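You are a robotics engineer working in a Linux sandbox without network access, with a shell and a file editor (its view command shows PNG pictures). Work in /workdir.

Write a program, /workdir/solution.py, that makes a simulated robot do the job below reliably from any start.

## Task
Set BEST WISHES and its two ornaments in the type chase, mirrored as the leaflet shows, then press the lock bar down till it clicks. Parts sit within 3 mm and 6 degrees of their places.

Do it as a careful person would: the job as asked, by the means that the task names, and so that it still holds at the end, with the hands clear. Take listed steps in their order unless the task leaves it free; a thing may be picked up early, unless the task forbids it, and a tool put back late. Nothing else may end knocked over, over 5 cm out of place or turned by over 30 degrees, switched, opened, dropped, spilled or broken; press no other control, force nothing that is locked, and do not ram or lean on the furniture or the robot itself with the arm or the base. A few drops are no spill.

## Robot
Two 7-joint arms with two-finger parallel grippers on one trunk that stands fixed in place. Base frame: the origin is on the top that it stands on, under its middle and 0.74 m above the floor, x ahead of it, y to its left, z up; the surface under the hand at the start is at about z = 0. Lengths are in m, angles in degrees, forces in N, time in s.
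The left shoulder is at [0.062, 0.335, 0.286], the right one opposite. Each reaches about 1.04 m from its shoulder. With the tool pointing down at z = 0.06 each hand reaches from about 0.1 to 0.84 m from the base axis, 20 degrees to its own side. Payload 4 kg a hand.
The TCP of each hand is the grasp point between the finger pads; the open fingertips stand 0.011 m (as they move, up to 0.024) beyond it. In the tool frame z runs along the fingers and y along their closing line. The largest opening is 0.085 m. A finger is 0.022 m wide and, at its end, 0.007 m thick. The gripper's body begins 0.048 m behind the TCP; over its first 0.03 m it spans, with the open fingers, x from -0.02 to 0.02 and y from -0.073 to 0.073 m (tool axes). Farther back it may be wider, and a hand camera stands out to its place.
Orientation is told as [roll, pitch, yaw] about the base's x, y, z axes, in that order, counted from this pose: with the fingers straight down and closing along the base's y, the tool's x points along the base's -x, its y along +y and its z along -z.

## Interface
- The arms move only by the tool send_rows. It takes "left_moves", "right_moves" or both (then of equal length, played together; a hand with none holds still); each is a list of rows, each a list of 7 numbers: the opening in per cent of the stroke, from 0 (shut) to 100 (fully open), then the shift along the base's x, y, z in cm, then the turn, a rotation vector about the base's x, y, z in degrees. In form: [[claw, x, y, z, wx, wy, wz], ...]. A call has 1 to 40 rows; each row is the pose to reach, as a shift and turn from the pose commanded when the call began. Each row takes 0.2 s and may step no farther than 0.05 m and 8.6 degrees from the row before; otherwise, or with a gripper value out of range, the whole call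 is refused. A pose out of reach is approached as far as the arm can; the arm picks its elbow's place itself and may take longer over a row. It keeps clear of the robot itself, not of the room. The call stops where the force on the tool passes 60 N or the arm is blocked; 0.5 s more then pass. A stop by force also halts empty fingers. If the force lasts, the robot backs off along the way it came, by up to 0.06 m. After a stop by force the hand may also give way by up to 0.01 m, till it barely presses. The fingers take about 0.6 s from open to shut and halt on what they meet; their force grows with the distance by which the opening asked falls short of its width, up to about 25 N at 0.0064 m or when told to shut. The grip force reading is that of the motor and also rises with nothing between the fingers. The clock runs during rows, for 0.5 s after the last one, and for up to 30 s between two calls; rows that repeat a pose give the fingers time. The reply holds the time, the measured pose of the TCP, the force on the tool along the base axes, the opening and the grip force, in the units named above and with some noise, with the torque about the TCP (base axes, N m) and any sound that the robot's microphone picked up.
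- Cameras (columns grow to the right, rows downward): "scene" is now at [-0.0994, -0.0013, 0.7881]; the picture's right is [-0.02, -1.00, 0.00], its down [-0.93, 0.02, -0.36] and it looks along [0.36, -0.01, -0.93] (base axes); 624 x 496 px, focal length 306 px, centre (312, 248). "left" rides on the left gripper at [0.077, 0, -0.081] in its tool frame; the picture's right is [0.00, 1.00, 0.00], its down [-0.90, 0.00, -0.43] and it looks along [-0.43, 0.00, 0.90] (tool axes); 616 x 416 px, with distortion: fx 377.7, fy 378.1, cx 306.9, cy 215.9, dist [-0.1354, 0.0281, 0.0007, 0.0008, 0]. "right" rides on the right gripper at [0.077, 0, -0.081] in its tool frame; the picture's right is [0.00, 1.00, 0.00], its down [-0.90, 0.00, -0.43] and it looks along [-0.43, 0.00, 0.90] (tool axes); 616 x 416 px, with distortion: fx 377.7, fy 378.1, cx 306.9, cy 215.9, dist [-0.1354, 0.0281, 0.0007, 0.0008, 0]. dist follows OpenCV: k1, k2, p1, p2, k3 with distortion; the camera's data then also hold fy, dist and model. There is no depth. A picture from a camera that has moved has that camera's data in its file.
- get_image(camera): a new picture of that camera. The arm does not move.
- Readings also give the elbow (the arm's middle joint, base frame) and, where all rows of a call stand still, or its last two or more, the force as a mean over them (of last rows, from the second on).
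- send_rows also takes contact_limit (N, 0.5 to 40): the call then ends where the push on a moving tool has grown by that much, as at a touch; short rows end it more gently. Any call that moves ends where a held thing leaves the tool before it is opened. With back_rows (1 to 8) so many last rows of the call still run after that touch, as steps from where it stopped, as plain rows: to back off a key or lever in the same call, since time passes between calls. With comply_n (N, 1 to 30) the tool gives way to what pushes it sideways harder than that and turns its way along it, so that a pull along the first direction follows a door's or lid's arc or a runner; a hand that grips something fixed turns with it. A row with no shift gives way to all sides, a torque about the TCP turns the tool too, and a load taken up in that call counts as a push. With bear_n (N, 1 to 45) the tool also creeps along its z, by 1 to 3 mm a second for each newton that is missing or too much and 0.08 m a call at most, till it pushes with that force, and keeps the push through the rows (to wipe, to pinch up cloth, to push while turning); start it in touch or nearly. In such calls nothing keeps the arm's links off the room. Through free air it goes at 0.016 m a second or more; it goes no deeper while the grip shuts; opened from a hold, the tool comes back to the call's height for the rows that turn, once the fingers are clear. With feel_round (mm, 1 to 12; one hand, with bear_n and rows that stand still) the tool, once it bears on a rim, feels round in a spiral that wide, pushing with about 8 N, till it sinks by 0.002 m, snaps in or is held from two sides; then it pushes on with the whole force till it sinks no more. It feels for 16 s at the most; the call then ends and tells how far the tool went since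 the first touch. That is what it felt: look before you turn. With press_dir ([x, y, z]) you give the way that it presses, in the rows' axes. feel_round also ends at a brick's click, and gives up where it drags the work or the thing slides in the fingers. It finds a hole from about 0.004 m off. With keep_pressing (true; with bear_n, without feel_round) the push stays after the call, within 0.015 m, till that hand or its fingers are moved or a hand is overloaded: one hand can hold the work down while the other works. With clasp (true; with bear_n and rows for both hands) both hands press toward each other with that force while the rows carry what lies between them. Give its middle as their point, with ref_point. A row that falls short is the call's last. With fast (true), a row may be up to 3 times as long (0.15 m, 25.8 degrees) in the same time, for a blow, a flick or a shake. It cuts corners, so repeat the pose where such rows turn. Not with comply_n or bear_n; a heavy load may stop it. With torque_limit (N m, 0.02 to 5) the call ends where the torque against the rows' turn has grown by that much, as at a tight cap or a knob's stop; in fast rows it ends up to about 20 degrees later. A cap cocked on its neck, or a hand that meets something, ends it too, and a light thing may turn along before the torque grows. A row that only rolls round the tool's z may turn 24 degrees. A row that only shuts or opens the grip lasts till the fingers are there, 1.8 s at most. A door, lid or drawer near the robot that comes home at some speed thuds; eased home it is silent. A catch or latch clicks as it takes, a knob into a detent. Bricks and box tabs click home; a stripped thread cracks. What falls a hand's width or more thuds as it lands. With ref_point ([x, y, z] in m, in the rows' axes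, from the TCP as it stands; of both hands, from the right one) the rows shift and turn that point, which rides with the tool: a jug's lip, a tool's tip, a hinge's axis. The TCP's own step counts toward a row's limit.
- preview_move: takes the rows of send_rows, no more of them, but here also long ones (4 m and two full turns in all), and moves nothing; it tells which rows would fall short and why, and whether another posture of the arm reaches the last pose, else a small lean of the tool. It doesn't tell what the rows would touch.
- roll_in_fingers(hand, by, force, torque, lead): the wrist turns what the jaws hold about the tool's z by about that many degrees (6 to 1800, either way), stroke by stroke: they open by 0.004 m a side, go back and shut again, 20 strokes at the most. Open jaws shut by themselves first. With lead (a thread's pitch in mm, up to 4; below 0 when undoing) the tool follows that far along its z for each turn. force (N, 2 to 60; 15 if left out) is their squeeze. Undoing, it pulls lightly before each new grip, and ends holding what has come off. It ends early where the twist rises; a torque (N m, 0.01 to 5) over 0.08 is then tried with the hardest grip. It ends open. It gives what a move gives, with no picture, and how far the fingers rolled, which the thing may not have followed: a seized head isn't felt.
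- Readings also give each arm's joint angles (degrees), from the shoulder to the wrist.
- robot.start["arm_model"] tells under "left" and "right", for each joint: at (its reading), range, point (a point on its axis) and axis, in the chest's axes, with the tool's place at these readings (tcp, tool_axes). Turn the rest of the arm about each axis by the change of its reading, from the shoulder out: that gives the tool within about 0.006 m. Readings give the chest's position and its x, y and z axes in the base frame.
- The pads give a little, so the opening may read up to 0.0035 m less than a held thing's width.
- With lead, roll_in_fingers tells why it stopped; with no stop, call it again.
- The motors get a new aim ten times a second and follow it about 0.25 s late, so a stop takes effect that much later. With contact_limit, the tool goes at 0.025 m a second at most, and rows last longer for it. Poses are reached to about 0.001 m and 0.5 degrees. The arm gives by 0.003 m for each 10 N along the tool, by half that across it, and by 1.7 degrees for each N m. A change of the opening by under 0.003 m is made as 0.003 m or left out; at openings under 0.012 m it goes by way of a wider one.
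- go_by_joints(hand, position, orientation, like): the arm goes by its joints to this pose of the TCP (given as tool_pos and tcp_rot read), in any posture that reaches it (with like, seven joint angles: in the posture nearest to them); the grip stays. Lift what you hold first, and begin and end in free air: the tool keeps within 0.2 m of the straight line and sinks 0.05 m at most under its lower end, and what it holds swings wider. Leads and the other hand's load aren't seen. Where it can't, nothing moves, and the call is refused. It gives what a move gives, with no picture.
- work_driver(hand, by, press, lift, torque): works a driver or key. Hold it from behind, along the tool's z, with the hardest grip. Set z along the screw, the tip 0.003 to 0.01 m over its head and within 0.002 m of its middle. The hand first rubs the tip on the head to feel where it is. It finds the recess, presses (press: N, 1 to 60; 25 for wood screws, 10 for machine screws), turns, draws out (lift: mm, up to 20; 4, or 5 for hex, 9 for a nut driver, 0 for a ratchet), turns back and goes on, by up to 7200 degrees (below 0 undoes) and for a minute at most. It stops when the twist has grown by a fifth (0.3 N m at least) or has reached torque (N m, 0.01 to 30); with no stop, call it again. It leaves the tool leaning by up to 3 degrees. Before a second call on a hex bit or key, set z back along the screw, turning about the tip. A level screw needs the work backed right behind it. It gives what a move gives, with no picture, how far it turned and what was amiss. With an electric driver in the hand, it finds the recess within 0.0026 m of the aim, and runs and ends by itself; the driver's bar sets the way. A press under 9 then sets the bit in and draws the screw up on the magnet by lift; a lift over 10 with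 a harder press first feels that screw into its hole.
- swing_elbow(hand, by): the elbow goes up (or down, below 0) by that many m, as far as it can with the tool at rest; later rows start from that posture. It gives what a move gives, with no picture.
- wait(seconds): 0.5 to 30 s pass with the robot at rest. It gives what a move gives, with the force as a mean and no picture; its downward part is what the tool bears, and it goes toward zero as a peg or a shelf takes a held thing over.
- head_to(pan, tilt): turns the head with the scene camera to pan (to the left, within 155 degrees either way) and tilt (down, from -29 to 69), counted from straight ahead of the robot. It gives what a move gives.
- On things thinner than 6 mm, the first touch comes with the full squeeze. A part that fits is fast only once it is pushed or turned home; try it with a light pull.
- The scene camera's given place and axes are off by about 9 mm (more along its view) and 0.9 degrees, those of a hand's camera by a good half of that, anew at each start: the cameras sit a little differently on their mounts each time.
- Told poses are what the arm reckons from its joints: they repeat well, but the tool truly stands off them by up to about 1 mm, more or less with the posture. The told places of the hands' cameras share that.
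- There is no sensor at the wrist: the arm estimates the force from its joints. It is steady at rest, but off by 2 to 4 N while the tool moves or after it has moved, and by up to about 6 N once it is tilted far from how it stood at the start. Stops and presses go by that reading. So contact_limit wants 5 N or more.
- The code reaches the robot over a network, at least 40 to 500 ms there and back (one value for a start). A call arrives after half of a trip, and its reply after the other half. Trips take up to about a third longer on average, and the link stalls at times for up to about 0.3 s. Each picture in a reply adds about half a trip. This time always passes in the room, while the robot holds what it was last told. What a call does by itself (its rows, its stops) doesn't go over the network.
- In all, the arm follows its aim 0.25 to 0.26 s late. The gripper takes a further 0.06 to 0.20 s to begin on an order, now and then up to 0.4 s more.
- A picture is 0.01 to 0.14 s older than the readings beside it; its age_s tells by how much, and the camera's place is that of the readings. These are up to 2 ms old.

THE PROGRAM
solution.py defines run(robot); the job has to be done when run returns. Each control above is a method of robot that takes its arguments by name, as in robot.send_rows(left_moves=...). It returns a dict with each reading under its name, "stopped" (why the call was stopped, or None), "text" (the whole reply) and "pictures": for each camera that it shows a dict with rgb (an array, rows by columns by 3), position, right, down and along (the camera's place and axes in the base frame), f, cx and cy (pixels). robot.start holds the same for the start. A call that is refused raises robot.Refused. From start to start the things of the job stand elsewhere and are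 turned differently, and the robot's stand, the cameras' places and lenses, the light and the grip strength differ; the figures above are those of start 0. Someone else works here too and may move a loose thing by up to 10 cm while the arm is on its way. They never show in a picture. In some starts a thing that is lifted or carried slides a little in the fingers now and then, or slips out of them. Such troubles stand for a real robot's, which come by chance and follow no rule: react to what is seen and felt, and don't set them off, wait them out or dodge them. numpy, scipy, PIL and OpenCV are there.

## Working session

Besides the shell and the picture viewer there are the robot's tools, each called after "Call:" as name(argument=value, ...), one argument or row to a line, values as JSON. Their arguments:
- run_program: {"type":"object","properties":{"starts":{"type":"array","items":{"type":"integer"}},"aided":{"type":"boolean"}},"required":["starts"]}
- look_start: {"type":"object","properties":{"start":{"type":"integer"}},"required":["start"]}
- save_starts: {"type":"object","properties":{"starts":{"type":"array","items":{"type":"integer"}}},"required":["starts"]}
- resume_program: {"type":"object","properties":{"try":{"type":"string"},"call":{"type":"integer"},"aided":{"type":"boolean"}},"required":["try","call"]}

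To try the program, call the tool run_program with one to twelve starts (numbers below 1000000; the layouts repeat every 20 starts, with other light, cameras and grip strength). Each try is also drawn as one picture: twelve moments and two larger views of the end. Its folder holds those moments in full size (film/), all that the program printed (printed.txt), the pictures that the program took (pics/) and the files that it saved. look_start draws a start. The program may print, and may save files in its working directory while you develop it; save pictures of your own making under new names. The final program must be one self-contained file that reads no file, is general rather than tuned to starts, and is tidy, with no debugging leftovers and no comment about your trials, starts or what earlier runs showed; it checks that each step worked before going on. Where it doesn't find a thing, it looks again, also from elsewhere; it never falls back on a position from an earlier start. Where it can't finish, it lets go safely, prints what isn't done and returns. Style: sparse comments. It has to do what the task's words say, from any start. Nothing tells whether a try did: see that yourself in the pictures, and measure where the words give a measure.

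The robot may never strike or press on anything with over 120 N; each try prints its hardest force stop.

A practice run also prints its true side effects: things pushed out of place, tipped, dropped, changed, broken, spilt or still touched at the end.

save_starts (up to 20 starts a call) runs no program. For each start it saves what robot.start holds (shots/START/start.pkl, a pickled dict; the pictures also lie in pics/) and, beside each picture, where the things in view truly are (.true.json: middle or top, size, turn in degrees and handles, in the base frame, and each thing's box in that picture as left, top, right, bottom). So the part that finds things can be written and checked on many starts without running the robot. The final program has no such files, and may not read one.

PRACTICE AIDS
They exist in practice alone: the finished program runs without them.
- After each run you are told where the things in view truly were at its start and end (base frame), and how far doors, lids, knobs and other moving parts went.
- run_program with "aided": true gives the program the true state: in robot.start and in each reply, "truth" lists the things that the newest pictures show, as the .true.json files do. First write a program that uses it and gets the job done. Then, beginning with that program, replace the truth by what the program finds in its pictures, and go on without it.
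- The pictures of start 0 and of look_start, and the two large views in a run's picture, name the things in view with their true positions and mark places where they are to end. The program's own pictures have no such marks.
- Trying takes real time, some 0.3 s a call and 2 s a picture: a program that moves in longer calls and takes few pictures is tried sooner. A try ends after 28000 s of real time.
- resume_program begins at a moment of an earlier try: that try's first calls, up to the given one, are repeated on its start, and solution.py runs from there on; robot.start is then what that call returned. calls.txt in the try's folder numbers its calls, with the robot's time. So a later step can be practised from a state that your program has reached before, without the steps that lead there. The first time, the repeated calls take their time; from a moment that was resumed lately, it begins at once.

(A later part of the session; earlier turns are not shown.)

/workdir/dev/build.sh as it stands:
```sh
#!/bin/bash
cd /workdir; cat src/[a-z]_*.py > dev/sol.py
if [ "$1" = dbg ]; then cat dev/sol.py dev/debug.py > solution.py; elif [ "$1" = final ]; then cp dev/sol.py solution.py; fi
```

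Call:
run_program(
  starts=[110,111,112,113,114,115,116,117,118,119],
)

```text
start 110: the program ran to its end; ended at 453 s after 278 calls; force stops 0; side effects: none; picture: runs/019_start110/film.png
truly, at the start (base frame, m): type chase middle [0.224, 0.145, 0.01], turned -101.0 degrees; heart ornament block middle [0.275, -0.125, 0.016], turned -90.0 degrees; letter t block middle [0.202, 0.352, 0.016], turned -87.0 degrees; letter s block middle [0.205, -0.23, 0.016], turned -90.0 degrees; letter e block middle [0.275, 0.302, 0.016], turned -87.0 degrees; letter b block middle [0.199, 0.406, 0.016], turned -87.0 degrees; daisy ornament block middle [0.275, -0.18, 0.016], turned -90.0 degrees; letter s block middle [0.272, 0.356, 0.016], turned -87.0 degrees; letter e block middle [0.275, -0.23, 0.016], turned -90.0 degrees; letter h block middle [0.205, -0.125, 0.016], turned -90.0 degrees; letter s block middle [0.269, 0.41, 0.016], turned -87.0 degrees; letter i block middle [0.205, 0.298, 0.016], turned -87.0 degrees; letter w block middle [0.205, -0.18, 0.016], turned -90.0 degrees; lock bar middle [0.24, -0.274, 0.02], turned -90.0 degrees; type leaflet middle [0.491, 0.047, 0.133], turned -83.0 degrees; linen tub middle [0.35, -0.47, 0.035], turned -90.0 degrees
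truly, at the end (base frame, m): type chase middle [0.224, 0.145, 0.01], turned -101.0 degrees; heart ornament block middle [0.258, 0.2, 0.022], turned -101.0 degrees; letter t block middle [0.254, 0.181, 0.022], turned -101.0 degrees; letter s block middle [0.251, 0.162, 0.022], turned -101.0 degrees; letter e block middle [0.247, 0.144, 0.022], turned -101.0 degrees; letter b block middle [0.243, 0.126, 0.022], turned -101.0 degrees; daisy ornament block middle [0.24, 0.104, 0.022], turned -101.0 degrees; letter s block middle [0.214, 0.21, 0.022], turned -101.0 degrees; letter e block middle [0.21, 0.192, 0.022], turned -101.0 degrees; letter h block middle [0.207, 0.173, 0.022], turned -101.0 degrees; letter s block middle [0.202, 0.153, 0.022], turned -101.0 degrees; letter i block middle [0.2, 0.137, 0.022], turned -101.0 degrees; letter w block middle [0.196, 0.116, 0.022], turned -101.0 degrees; lock bar middle [0.213, 0.085, 0.026], turned -101.0 degrees
The forme is set and the bar has clicked.

start 111: the program ran to its end; ended at 415 s after 291 calls; force stops 0; side effects: none; picture: runs/019_start111/film.png
truly, at the start (base frame, m): type chase middle [0.268, 0.09, 0.01], turned -82.0 degrees; heart ornament block middle [0.325, -0.175, 0.016], turned -90.0 degrees; letter t block middle [0.255, 0.307, 0.016], turned -90.0 degrees; letter s block middle [0.255, -0.28, 0.016], turned -90.0 degrees; letter e block middle [0.325, 0.253, 0.016], turned -90.0 degrees; letter b block middle [0.255, 0.361, 0.016], turned -90.0 degrees; daisy ornament block middle [0.325, -0.23, 0.016], turned -90.0 degrees; letter s block middle [0.325, 0.307, 0.016], turned -90.0 degrees; letter e block middle [0.325, -0.28, 0.016], turned -90.0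 degrees; letter h block middle [0.255, -0.175, 0.016], turned -90.0 degrees; letter s block middle [0.325, 0.361, 0.016], turned -90.0 degrees; letter i block middle [0.255, 0.253, 0.016], turned -90.0 degrees; letter w block middle [0.255, -0.23, 0.016], turned -90.0 degrees; lock bar middle [0.29, -0.324, 0.02], turned -90.0 degrees; linen tub middle [0.4, -0.52, 0.035], turned -90.0 degrees; type leaflet middle [0.551, -0.006, 0.133], turned -98.0 degrees
truly, at the end (base frame, m): type chase middle [0.268, 0.09, 0.01], turned -82.0 degrees; heart ornament block middle [0.283, 0.153, 0.022], turned -82.0 degrees; letter t block middle [0.286, 0.133, 0.022], turned -82.0 degrees; letter s block middle [0.288, 0.115, 0.022], turned -82.0 degrees; letter e block middle [0.29, 0.097, 0.022], turned -82.0 degrees; letter b block middle [0.293, 0.078, 0.022], turned -82.0 degrees; daisy ornament block middle [0.297, 0.057, 0.022], turned -82.0 degrees; letter s block middle [0.237, 0.148, 0.022], turned -82.0 degrees; letter e block middle [0.24, 0.13, 0.022], turned -82.0 degrees; letter h block middle [0.242, 0.11, 0.022], turned -82.0 degrees; letter s block middle [0.245, 0.09, 0.022], turned -82.0 degrees; letter i block middle [0.248, 0.074, 0.022], turned -82.0 degrees; letter w block middle [0.251, 0.053, 0.022], turned -82.0 degrees; lock bar middle [0.277, 0.03, 0.026], turned -82.0 degrees
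The forme is set and the bar has clicked.

start 112: the program ran to its end; ended at 386 s after 279 calls; force stops 0; side effects: none; picture: runs/019_start112/film.png
truly, at the start (base frame, m): type chase middle [0.237, 0.151, 0.01], turned -97.0 degrees; heart ornament block middle [0.272, -0.123, 0.016], turned -87.0 degrees; letter t block middle [0.205, 0.357, 0.016], turned -90.0 degrees; letter s block middle [0.208, -0.231, 0.016], turned -87.0 degrees; letter e block middle [0.275, 0.303, 0.016], turned -90.0 degrees; letter b block middle [0.205, 0.411, 0.016], turned -90.0 degrees; daisy ornament block middle [0.275, -0.178, 0.016], turned -87.0 degrees; letter s block middle [0.275, 0.357, 0.016], turned -90.0 degrees; letter e block middle [0.278, -0.227, 0.016], turned -87.0 degrees; letter h block middle [0.202, -0.127, 0.016], turned -87.0 degrees; letter s block middle [0.275, 0.411, 0.016], turned -90.0 degrees; letter i block middle [0.205, 0.303, 0.016], turned -90.0 degrees; letter w block middle [0.205, -0.181, 0.016], turned -87.0 degrees; lock bar middle [0.245, -0.273, 0.02], turned -87.0 degrees; type leaflet middle [0.505, 0.048, 0.133], turned -75.0 degrees; linen tub middle [0.35, -0.47, 0.035], turned -90.0 degrees
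truly, at the end (base frame, m): type chase middle [0.238, 0.151, 0.01], turned -97.0 degrees; heart ornament block middle [0.267, 0.208, 0.022], turned -96.0 degrees; letter t block middle [0.265, 0.188, 0.022], turned -96.0 degrees; letter s block middle [0.263, 0.17, 0.022], turned -96.0 degrees; letter e block middle [0.261, 0.151, 0.022], turned -96.0 degrees; letter b block middle [0.259, 0.133, 0.022], turned -96.0 degrees; daisy ornament block middle [0.256, 0.111, 0.022], turned -97.0 degrees; letter s block middle [0.222, 0.215, 0.022], turned -97.0 degrees; letter e block middle [0.22, 0.197, 0.022], turned -97.0 degrees; letter h block middle [0.217, 0.177, 0.022], turned -97.0 degrees; letter s block middle [0.215, 0.157, 0.022], turned -97.0 degrees; letter i block middle [0.213, 0.141, 0.022], turned -97.0 degrees; letter w block middle [0.211, 0.12, 0.022], turned -97.0 degrees; lock bar middle [0.231, 0.09, 0.026], turned -96.0 degrees
The forme is set and the bar has clicked.

start 113: the program ran to its end; ended at 462 s after 294 calls; force stops 0; side effects: none; picture: runs/019_start113/film.png
truly, at the start (base frame, m): type chase middle [0.212, 0.103, 0.01], turned -86.0 degrees; heart ornament block middle [0.271, -0.178, 0.016], turned -89.0 degrees; letter t block middle [0.202, 0.302, 0.016], turned -92.0 degrees; letter s block middle [0.201, -0.284, 0.016], turned -89.0 degrees; letter e block middle [0.271, 0.246, 0.016], turned -92.0 degrees; letter b block middle [0.203, 0.356, 0.016], turned -92.0 degrees; daisy ornament block middle [0.271, -0.233, 0.016], turned -89.0 degrees; letter s block middle [0.272, 0.3, 0.016], turned -92.0 degrees; letter e block middle [0.271, -0.283, 0.016], turned -89.0 degrees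; letter h block middle [0.201, -0.179, 0.016], turned -89.0 degrees; letter s block middle [0.273, 0.354, 0.016], turned -92.0 degrees; letter i block middle [0.201, 0.248, 0.016], turned -92.0 degrees; letter w block middle [0.201, -0.234, 0.016], turned -89.0 degrees; lock bar middle [0.237, -0.328, 0.02], turned -89.0 degrees; type leaflet middle [0.516, 0.016, 0.133], turned -86.0 degrees; linen tub middle [0.35, -0.52, 0.035], turned -90.0 degrees
truly, at the end (base frame, m): type chase middle [0.212, 0.103, 0.01], turned -86.0 degrees; heart ornament block middle [0.23, 0.164, 0.022], turned -86.0 degrees; letter t block middle [0.232, 0.144, 0.022], turned -86.0 degrees; letter s block middle [0.234, 0.126, 0.022], turned -86.0 degrees; letter e block middle [0.234, 0.107, 0.022], turned -86.0 degrees; letter b block middle [0.236, 0.088, 0.022], turned -86.0 degrees; daisy ornament block middle [0.237, 0.067, 0.022], turned -86.0 degrees; letter s block middle [0.185, 0.162, 0.022], turned -86.0 degrees; letter e block middle [0.186, 0.144, 0.022], turned -86.0 degrees; letter h block middle [0.187, 0.124, 0.022], turned -86.0 degrees; letter s block middle [0.189, 0.104, 0.022], turned -86.0 degrees; letter i block middle [0.189, 0.088, 0.022], turned -86.0 degrees; letter w block middle [0.192, 0.067, 0.022], turned -86.0 degrees; lock bar middle [0.216, 0.042, 0.026], turned -86.0 degrees
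The forme is set and the bar has clicked.

start 114: the program ran to its end; ended at 412 s after 283 calls; force stops 0; side effects: none; picture: runs/019_start114/film.png
truly, at the start (base frame, m): type chase middle [0.227, 0.138, 0.01], turned -95.0 degrees; heart ornament block middle [0.275, -0.125, 0.016], turned -90.0 degrees; letter t block middle [0.205, 0.357, 0.016], turned -90.0 degrees; letter s block middle [0.205, -0.23, 0.016], turned -90.0 degrees; letter e block middle [0.275, 0.303, 0.016], turned -90.0 degrees; letter b block middle [0.205, 0.411, 0.016], turned -90.0 degrees; daisy ornament block middle [0.275, -0.18, 0.016], turned -90.0 degrees; letter s block middle [0.275, 0.357, 0.016], turned -90.0 degrees; letter e block middle [0.275, -0.23, 0.016], turned -90.0 degrees; letter h block middle [0.205, -0.125, 0.016], turned -90.0 degrees; letter s block middle [0.275, 0.411, 0.016], turned -90.0 degrees; letter i block middle [0.205, 0.303, 0.016], turned -90.0 degrees; letter w block middle [0.205, -0.18, 0.016], turned -90.0 degrees; lock bar middle [0.24, -0.274, 0.02], turned -90.0 degrees; type leaflet middle [0.495, 0.047, 0.133], turned -90.0 degrees; linen tub middle [0.35, -0.47, 0.035], turned -90.0 degrees
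truly, at the end (base frame, m): type chase middle [0.228, 0.138, 0.01], turned -95.0 degrees; heart ornament block middle [0.256, 0.196, 0.022], turned -95.0 degrees; letter t block middle [0.255, 0.176, 0.022], turned -95.0 degrees; letter s block middle [0.252, 0.157, 0.022], turned -95.0 degrees; letter e block middle [0.251, 0.139, 0.022], turned -95.0 degrees; letter b block middle [0.249, 0.12, 0.022], turned -95.0 degrees; daisy ornament block middle [0.247, 0.099, 0.022], turned -95.0 degrees; letter s block middle [0.21, 0.202, 0.022], turned -95.0 degrees; letter e block middle [0.208, 0.183, 0.022], turned -95.0 degrees; letter h block middle [0.207, 0.164, 0.022], turned -95.0 degrees; letter s block middle [0.205, 0.143, 0.022], turned -95.0 degrees; letter i block middle [0.203, 0.127, 0.022], turned -95.0 degrees; letter w block middle [0.202, 0.106, 0.022], turned -95.0 degrees; lock bar middle [0.222, 0.077, 0.026], turned -96.0 degrees
The forme is set and the bar has clicked.

start 115: the program ran to its end; ended at 409 s after 278 calls; force stops 0; side effects: none; picture: runs/019_start115/film.png
truly, at the start (base frame, m): type chase middle [0.22, 0.146, 0.01], turned -98.0 degrees; heart ornament block middle [0.279, -0.129, 0.016], turned -93.0 degrees; letter t block middle [0.205, 0.357, 0.016], turned -90.0 degrees; letter s block middle [0.203, -0.23, 0.016], turned -93.0 degrees; letter e block middle [0.275, 0.303, 0.016], turned -90.0 degrees; letter b block middle [0.205, 0.411, 0.016], turned -90.0 degrees; daisy ornament block middle [0.276, -0.184, 0.016], turned -93.0 degrees; letter s block middle [0.275, 0.357, 0.016], turned -90.0 degrees; letter e block middle [0.273, -0.234, 0.016], turned -93.0 degrees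; letter h block middle [0.209, -0.126, 0.016], turned -93.0 degrees; letter s block middle [0.275, 0.411, 0.016], turned -90.0 degrees; letter i block middle [0.205, 0.303, 0.016], turned -90.0 degrees; letter w block middle [0.206, -0.18, 0.016], turned -93.0 degrees; lock bar middle [0.236, -0.276, 0.02], turned -93.0 degrees; type leaflet middle [0.515, 0.059, 0.133], turned -87.0 degrees; green type tray middle [0.24, -0.197, 0.006], turned -93.0 degrees
truly, at the end (base frame, m): type chase middle [0.22, 0.146, 0.01], turned -98.0 degrees; heart ornament block middle [0.251, 0.202, 0.022], turned -98.0 degrees; letter t block middle [0.249, 0.183, 0.022], turned -98.0 degrees; letter s block middle [0.246, 0.164, 0.022], turned -98.0 degrees; letter e block middle [0.243, 0.146, 0.022], turned -98.0 degrees; letter b block middle [0.241, 0.127, 0.022], turned -98.0 degrees; daisy ornament block middle [0.238, 0.106, 0.022], turned -98.0 degrees; letter s block middle [0.206, 0.21, 0.022], turned -98.0 degrees; letter e block middle [0.203, 0.192, 0.022], turned -98.0 degrees; letter h block middle [0.201, 0.173, 0.022], turned -98.0 degrees; letter s block middle [0.198, 0.152, 0.022], turned -98.0 degrees; letter i block middle [0.195, 0.136, 0.022], turned -98.0 degrees; letter w block middle [0.193, 0.115, 0.022], turned -98.0 degrees; lock bar middle [0.212, 0.085, 0.026], turned -98.0 degrees
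The forme is set and the bar has clicked.

start 116: the program ran to its end; ended at 394 s after 283 calls; force stops 0; side effects: none; picture: runs/019_start116/film.png
truly, at the start (base frame, m): type chase middle [0.263, 0.099, 0.01], turned -91.0 degrees; heart ornament block middle [0.33, -0.176, 0.016], turned -91.0 degrees; letter t block middle [0.255, 0.307, 0.016], turned -90.0 degrees; letter s block middle [0.258, -0.279, 0.016], turned -91.0 degrees; letter e block middle [0.325, 0.253, 0.016], turned -90.0 degrees; letter b block middle [0.255, 0.361, 0.016], turned -90.0 degrees; daisy ornament block middle [0.329, -0.231, 0.016], turned -91.0 degrees; letter s block middle [0.325, 0.307, 0.016], turned -90.0 degrees; letter e block middle [0.328, -0.281, 0.016], turned -91.0 degrees; letter h block middle [0.26, -0.174, 0.016], turned -91.0 degrees; letter s block middle [0.325, 0.361, 0.016], turned -90.0 degrees; letter i block middle [0.255, 0.253, 0.016], turned -90.0 degrees; letter w block middle [0.259, -0.229, 0.016], turned -91.0 degrees; lock bar middle [0.291, -0.324, 0.02], turned -91.0 degrees; type leaflet middle [0.553, -0.007, 0.133], turned -102.0 degrees; linen tub middle [0.4, -0.52, 0.035], turned -90.0 degrees
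truly, at the end (base frame, m): type chase middle [0.264, 0.099, 0.01], turned -91.0 degrees; heart ornament block middle [0.288, 0.159, 0.022], turned -92.0 degrees; letter t block middle [0.288, 0.139, 0.022], turned -92.0 degrees; letter s block middle [0.287, 0.12, 0.022], turned -92.0 degrees; letter e block middle [0.286, 0.102, 0.022], turned -92.0 degrees; letter b block middle [0.286, 0.083, 0.022], turned -92.0 degrees; daisy ornament block middle [0.285, 0.061, 0.022], turned -92.0 degrees; letter s block middle [0.242, 0.161, 0.022], turned -91.0 degrees; letter e block middle [0.242, 0.143, 0.022], turned -91.0 degrees; letter h block middle [0.241, 0.123, 0.022], turned -91.0 degrees; letter s block middle [0.241, 0.103, 0.022], turned -91.0 degrees; letter i block middle [0.241, 0.087, 0.022], turned -91.0 degrees; letter w block middle [0.24, 0.066, 0.022], turned -91.0 degrees; lock bar middle [0.262, 0.038, 0.026], turned -91.0 degrees
The forme is set and the bar has clicked.

start 117: the program ran to its end; ended at 375 s after 278 calls; force stops 0; side effects: none; picture: runs/019_start117/film.png
truly, at the start (base frame, m): type chase middle [0.242, 0.146, 0.01], turned -94.0 degrees; heart ornament block middle [0.275, -0.125, 0.016], turned -90.0 degrees; letter t block middle [0.205, 0.357, 0.016], turned -90.0 degrees; letter s block middle [0.205, -0.23, 0.016], turned -90.0 degrees; letter e block middle [0.275, 0.303, 0.016], turned -90.0 degrees; letter b block middle [0.205, 0.411, 0.016], turned -90.0 degrees; daisy ornament block middle [0.275, -0.18, 0.016], turned -90.0 degrees; letter s block middle [0.275, 0.357, 0.016], turned -90.0 degrees; letter e block middle [0.275, -0.23, 0.016], turned -90.0 degrees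; letter h block middle [0.205, -0.125, 0.016], turned -90.0 degrees; letter s block middle [0.275, 0.411, 0.016], turned -90.0 degrees; letter i block middle [0.205, 0.303, 0.016], turned -90.0 degrees; letter w block middle [0.205, -0.18, 0.016], turned -90.0 degrees; lock bar middle [0.24, -0.274, 0.02], turned -90.0 degrees; type leaflet middle [0.519, 0.061, 0.133], turned -80.0 degrees; linen tub middle [0.35, -0.47, 0.035], turned -90.0 degrees
truly, at the end (base frame, m): type chase middle [0.242, 0.146, 0.01], turned -94.0 degrees; heart ornament block middle [0.269, 0.204, 0.022], turned -94.0 degrees; letter t block middle [0.267, 0.184, 0.022], turned -94.0 degrees; letter s block middle [0.267, 0.166, 0.022], turned -94.0 degrees; letter e block middle [0.265, 0.147, 0.022], turned -94.0 degrees; letter b block middle [0.264, 0.128, 0.022], turned -94.0 degrees; daisy ornament block middle [0.262, 0.107, 0.022], turned -94.0 degrees; letter s block middle [0.223, 0.209, 0.022], turned -94.0 degrees; letter e block middle [0.222, 0.19, 0.022], turned -94.0 degrees; letter h block middle [0.22, 0.171, 0.022], turned -94.0 degrees; letter s block middle [0.219, 0.15, 0.022], turned -94.0 degrees; letter i block middle [0.219, 0.134, 0.022], turned -94.0 degrees; letter w block middle [0.217, 0.113, 0.022], turned -94.0 degrees; lock bar middle [0.238, 0.085, 0.026], turned -94.0 degrees
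The forme is set and the bar has clicked.

start 118: the program ran to its end; ended at 403 s after 279 calls; force stops 0; side effects: none; picture: runs/019_start118/film.png
truly, at the start (base frame, m): type chase middle [0.263, 0.11, 0.01], turned -95.0 degrees; heart ornament block middle [0.325, -0.175, 0.016], turned -90.0 degrees; letter t block middle [0.255, 0.307, 0.016], turned -90.0 degrees; letter s block middle [0.255, -0.28, 0.016], turned -90.0 degrees; letter e block middle [0.325, 0.253, 0.016], turned -90.0 degrees; letter b block middle [0.255, 0.361, 0.016], turned -90.0 degrees; daisy ornament block middle [0.325, -0.23, 0.016], turned -90.0 degrees; letter s block middle [0.325, 0.307, 0.016], turned -90.0 degrees; letter e block middle [0.325, -0.28, 0.016], turned -90.0 degrees; letter h block middle [0.255, -0.175, 0.016], turned -90.0 degrees; letter s block middle [0.325, 0.361, 0.016], turned -90.0 degrees; letter i block middle [0.255, 0.253, 0.016], turned -90.0 degrees; letter w block middle [0.255, -0.23, 0.016], turned -90.0 degrees; lock bar middle [0.29, -0.324, 0.02], turned -90.0 degrees; linen tub middle [0.4, -0.52, 0.035], turned -90.0 degrees; cream napkin middle [0.363, -0.531, 0.028], its own corners [[0.467, -0.483, 0.015], [0.466, -0.555, 0.005], [0.266, -0.599, 0.049], [0.332, -0.457, 0.005]], 28% lying open
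truly, at the end (base frame, m): type chase middle [0.263, 0.11, 0.01], turned -95.0 degrees; heart ornament block middle [0.292, 0.167, 0.022], turned -95.0 degrees; letter t block middle [0.29, 0.147, 0.022], turned -95.0 degrees; letter s block middle [0.288, 0.129, 0.022], turned -95.0 degrees; letter e block middle [0.287, 0.111, 0.022], turned -96.0 degrees; letter b block middle [0.284, 0.092, 0.022], turned -96.0 degrees; daisy ornament block middle [0.282, 0.07, 0.022], turned -96.0 degrees; letter s block middle [0.246, 0.173, 0.022], turned -95.0 degrees; letter e block middle [0.244, 0.155, 0.022], turned -95.0 degrees; letter h block middle [0.242, 0.135, 0.022], turned -95.0 degrees; letter s block middle [0.241, 0.115, 0.022], turned -95.0 degrees; letter i block middle [0.239, 0.099, 0.022], turned -95.0 degrees; letter w block middle [0.237, 0.078, 0.022], turned -95.0 degrees; lock bar middle [0.257, 0.049, 0.026], turned -95.0 degrees
The forme is set and the bar has clicked.

start 119: the program ran to its end; ended at 418 s after 278 calls; force stops 0; side effects: none; picture: runs/019_start119/film.png
truly, at the start (base frame, m): type chase middle [0.297, 0.114, 0.01], turned -87.0 degrees; heart ornament block middle [0.325, -0.175, 0.016], turned -90.0 degrees; letter t block middle [0.255, 0.307, 0.016], turned -90.0 degrees; letter s block middle [0.255, -0.28, 0.016], turned -90.0 degrees; letter e block middle [0.325, 0.253, 0.016], turned -90.0 degrees; letter b block middle [0.255, 0.361, 0.016], turned -90.0 degrees; daisy ornament block middle [0.325, -0.23, 0.016], turned -90.0 degrees; letter s block middle [0.325, 0.307, 0.016], turned -90.0 degrees; letter e block middle [0.325, -0.28, 0.016], turned -90.0 degrees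; letter h block middle [0.255, -0.175, 0.016], turned -90.0 degrees; letter s block middle [0.325, 0.361, 0.016], turned -90.0 degrees; letter i block middle [0.255, 0.253, 0.016], turned -90.0 degrees; letter w block middle [0.255, -0.23, 0.016], turned -90.0 degrees; lock bar middle [0.29, -0.324, 0.02], turned -90.0 degrees; type leaflet middle [0.533, 0.014, 0.133], turned -93.0 degrees; cream napkin middle [0.363, -0.531, 0.028], its own corners [[0.467, -0.483, 0.015], [0.466, -0.555, 0.005], [0.266, -0.599, 0.049], [0.332, -0.457, 0.005]], 28% lying open
truly, at the end (base frame, m): type chase middle [0.297, 0.114, 0.01], turned -87.0 degrees; heart ornament block middle [0.317, 0.175, 0.022], turned -87.0 degrees; letter t block middle [0.318, 0.155, 0.022], turned -87.0 degrees; letter s block middle [0.319, 0.136, 0.022], turned -87.0 degrees; letter e block middle [0.32, 0.118, 0.022], turned -87.0 degrees; letter b block middle [0.321, 0.099, 0.022], turned -87.0 degrees; daisy ornament block middle [0.322, 0.077, 0.022], turned -87.0 degrees; letter s block middle [0.271, 0.174, 0.022], turned -87.0 degrees; letter e block middle [0.272, 0.156, 0.022], turned -87.0 degrees; letter h block middle [0.272, 0.136, 0.022], turned -87.0 degrees; letter s block middle [0.274, 0.116, 0.022], turned -87.0 degrees; letter i block middle [0.274, 0.1, 0.022], turned -88.0 degrees; letter w block middle [0.276, 0.079, 0.022], turned -88.0 degrees; lock bar middle [0.3, 0.053, 0.026], turned -87.0 degrees
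The forme is set and the bar has clicked.
```

```bash
cd /workdir; for d in runs/019_start*; do echo == $d $(grep -c "heard: snap" $d/log.txt) snap, refinds $(grep -c ^REFIND $d/log.txt); grep -E "^(EXAMINE|SEEK|GIVE|PUT_BACK)|ROUNDABOUT|heard|stopped|ELBOW|PREVIEW|out of reach" $d/log.txt | grep -v -e "changed by as much" -e "heard: snap" | cut -c1-170; done; python - <<'E'
import re,glob,numpy as np
v=[]
for f in glob.glob('/workdir/runs/01[89]_start*/log.txt'):
    for l in open(f):
        m=re.match(r'\s+placed (\w+) \((\S+) (\S+) (\S+)\|(\S+) t\S+ agree (\S+)/(\d+)',l)
        if m: v.append([float(x) for x in m.groups()[1:]])
v=np.array(v); print(len(v),np.abs(v).max(0),v.min(0))
E
```

```text
== runs/019_start110 1 snap, refinds 1
   ELBOW right [ 131. -569.  625.] (329.8 -328.4 359.4|179.9 t0.2) [104.6 -37.   57.  103.7  30.7  97.3 130.5]
== runs/019_start111 1 snap, refinds 1
SEEK daisy
== runs/019_start112 1 snap, refinds 1
== runs/019_start113 1 snap, refinds 1
== runs/019_start114 1 snap, refinds 1
SEEK I
== runs/019_start115 1 snap, refinds 1
   ELBOW right [ 136.  -526.   650.1] (330.2 -279.2 360.0|180.0 t0.1) [108.9 -30.7  60.5 103.   26.5  93.  129.2]
== runs/019_start116 1 snap, refinds 1
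SEEK W
== runs/019_start117 1 snap, refinds 1
   ELBOW right [ 111.  -573.9  624.8] (330.0 -352.1 359.4|179.8 t0.1) [ 99.9 -37.1  57.2 103.6  30.8  97.4 135.4]
== runs/019_start118 1 snap, refinds 1
== runs/019_start119 1 snap, refinds 1
500 [ 1.2  0.6  1.2  0.8  1.  61. ] [-0.5  -0.6  -0.5  -0.7   0.61 22.  ]
```

```bash
cd /workdir; dev/build.sh final; wc -l solution.py; awk 'length>120' solution.py; python -m pyflakes solution.py 2>&1 | head; python - <<'E'
import ast,re
s=open('/workdir/solution.py').read(); t=ast.parse(s)
names=set()
for n in ast.walk(t):
    if isinstance(n,(ast.FunctionDef,ast.ClassDef)): names.add(n.name)
    elif isinstance(n,ast.Name) and isinstance(n.ctx,ast.Store): names.add(n.id)
    elif isinstance(n,ast.Attribute) and isinstance(n.ctx,ast.Store): names.add(n.attr)
    elif isinstance(n,ast.alias): names.add(n.asname or n.name)
    elif isinstance(n,ast.arg): names.add(n.arg)
print('used once:',[n for n in names if len(re.findall(r'\b%s\b'%re.escape(n),s))<2])
for f in ast.walk(t):
    if isinstance(f,ast.FunctionDef):
        st={n.id for n in ast.walk(f) if isinstance(n,ast.Name) and isinstance(n.ctx,ast.Store)}|{a.arg for a in f.args.args}
        ld={n.id for n in ast.walk(f) if isinstance(n,ast.Name) and isinstance(n.ctx,ast.Load)}
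        if st-ld-{'_','self'}: print(f.name,st-ld-{'_','self'})
E
grep -nE "open\(|truth|pickle|sleep|print\(|#" solution.py; sed -n 20,52p solution.py | cut -c1-125
```

```text
1239 solution.py
python3.13: No module named pyflakes
used once: ['run']
16:# The forme as the leaflet shows it, from the closed end of the chase to the bar.
26:# Outlines of the raised, mirrored faces: x,y in 0.1 mm; ' / ' begins a hole.
46:# What falls off across an edge; UNTINTED is a grey thing before a backdrop of any colour.
53:# ---- geometry ----
125:# ---- edge models: rows of (middle, half tangent, direction in which the colour falls off, colour) ----
230:# ---- pictures ----
405:# ---- parts that have fallen and may lie any way ----
547:# ---- the arms ----
684:# ---- ways to hold a part ----
686:# grasp is the hand in the part's frame; rest is where the hand puts the part down, None if it goes into the chase.
768:# ---- the job ----
831:    # -- looking --
993:    # -- handling --
1230:        print('The forme is set and the bar has clicked.')
1232:            print('Not seen in place at the end: %s.' % ', '.join(doubtful))
1235:        print('Stopped: %s. Not done: %s.' % (trouble, ', '.join(left) or 'parking the arms'))
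1239:            print('The arms could not be parked: %s' % trouble)
DEPTH, BODY, FACE = 25.0, 21.0, 23.0
PLATE, HANDLE = (21.8, 71.0, 12.7), (13.0, 39.6, 32.0)
CHASE, FLOOR = (180.0, 110.0, 20.0), 10.0
ROW_START, ROW_END, CHANNEL_END, WALL, RIB = -71.0, 49.7, 72.3, 35.9, 10.05
PAD = 11.0, 42.6, 10.8

# Outlines of the raised, mirrored faces: x,y in 0.1 mm; ' / ' begins a hole.
GLYPHS = {
    'heart': '0,-79 26,-46 61,-15 84,12 91,38 84,61 65,78 42,83 17,75 -1,58 -19,73 -43,83 -65,78 -84,61 -91,38 '
             '-84,12 -62,-16 -26,-46',
    'daisy': '70,-28 88,-15 96,1 90,15 68,28 74,54 68,66 51,75 28,72 15,88 -1,95 -16,91 -30,71 -53,75 -68,68 '
             '-75,53 -70,28 -90,15 -96,0 -90,-15 -70,-29 -75,-53 -68,-68 -53,-75 -29,-70 -16,-90 0,-96 15,-89 '
             '28,-71 52,-75 67,-66 74,-53',
    'B': '83,-105 83,104 -5,104 -46,100 -69,79 -77,52 -70,25 -42,3 -71,-7 -86,-26 -87,-60 -76,-84 -48,-101 '
         '-12,-103 / -5,19 -24,26 -34,47 -27,66 -3,71 49,70 49,20 / -13,-73 -37,-65 -45,-41 -35,-20 -10,-13 '
         '48,-14 50,-72',
    'E': '-71,-104 72,-105 74,105 -65,105 -65,72 37,71 36,19 -58,17 -58,-15 36,-16 37,-72 -71,-73',
    'H': '-93,-104 -47,-104 -47,-13 48,-13 50,-104 97,-104 94,104 50,104 48,23 -46,23 -48,105 -94,105',
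    'I': '-26,-104 27,-104 28,103 -25,105',
    'S': '-21,-105 16,-104 38,-100 63,-86 76,-61 77,-53 76,-47 47,-42 23,-72 -11,-72 -28,-69 -41,-54 -39,-35 '
         '-30,-24 38,-5 60,11 66,22 72,40 68,67 59,87 43,96 17,105 -28,104 -57,89 -69,76 -72,58 -63,48 -39,51 '
         '-24,71 -4,75 23,73 34,56 25,30 -52,7 -66,-4 -79,-28 -77,-54 -71,-80 -51,-94',
    'T': '-18,-105 20,-105 21,70 74,72 74,103 -75,104 -75,72 -17,72',
    'W': '-129,104 -82,-105 -34,-104 -1,50 33,-104 81,-104 128,104 89,104 55,-57 21,104 -23,104 -59,-57 -90,104',
}

# What falls off across an edge; UNTINTED is a grey thing before a backdrop of any colour.
WARM, GREY, DARK, RED, UNTINTED = (1, -.5, -.5), (1 / 3,) * 3, (-1 / 3,) * 3, (1, -1, 0), (0, 0, 0)

Box = namedtuple('Box', 'pose low high')
Fit = namedtuple('Fit', 'kind pose agree edges')
```

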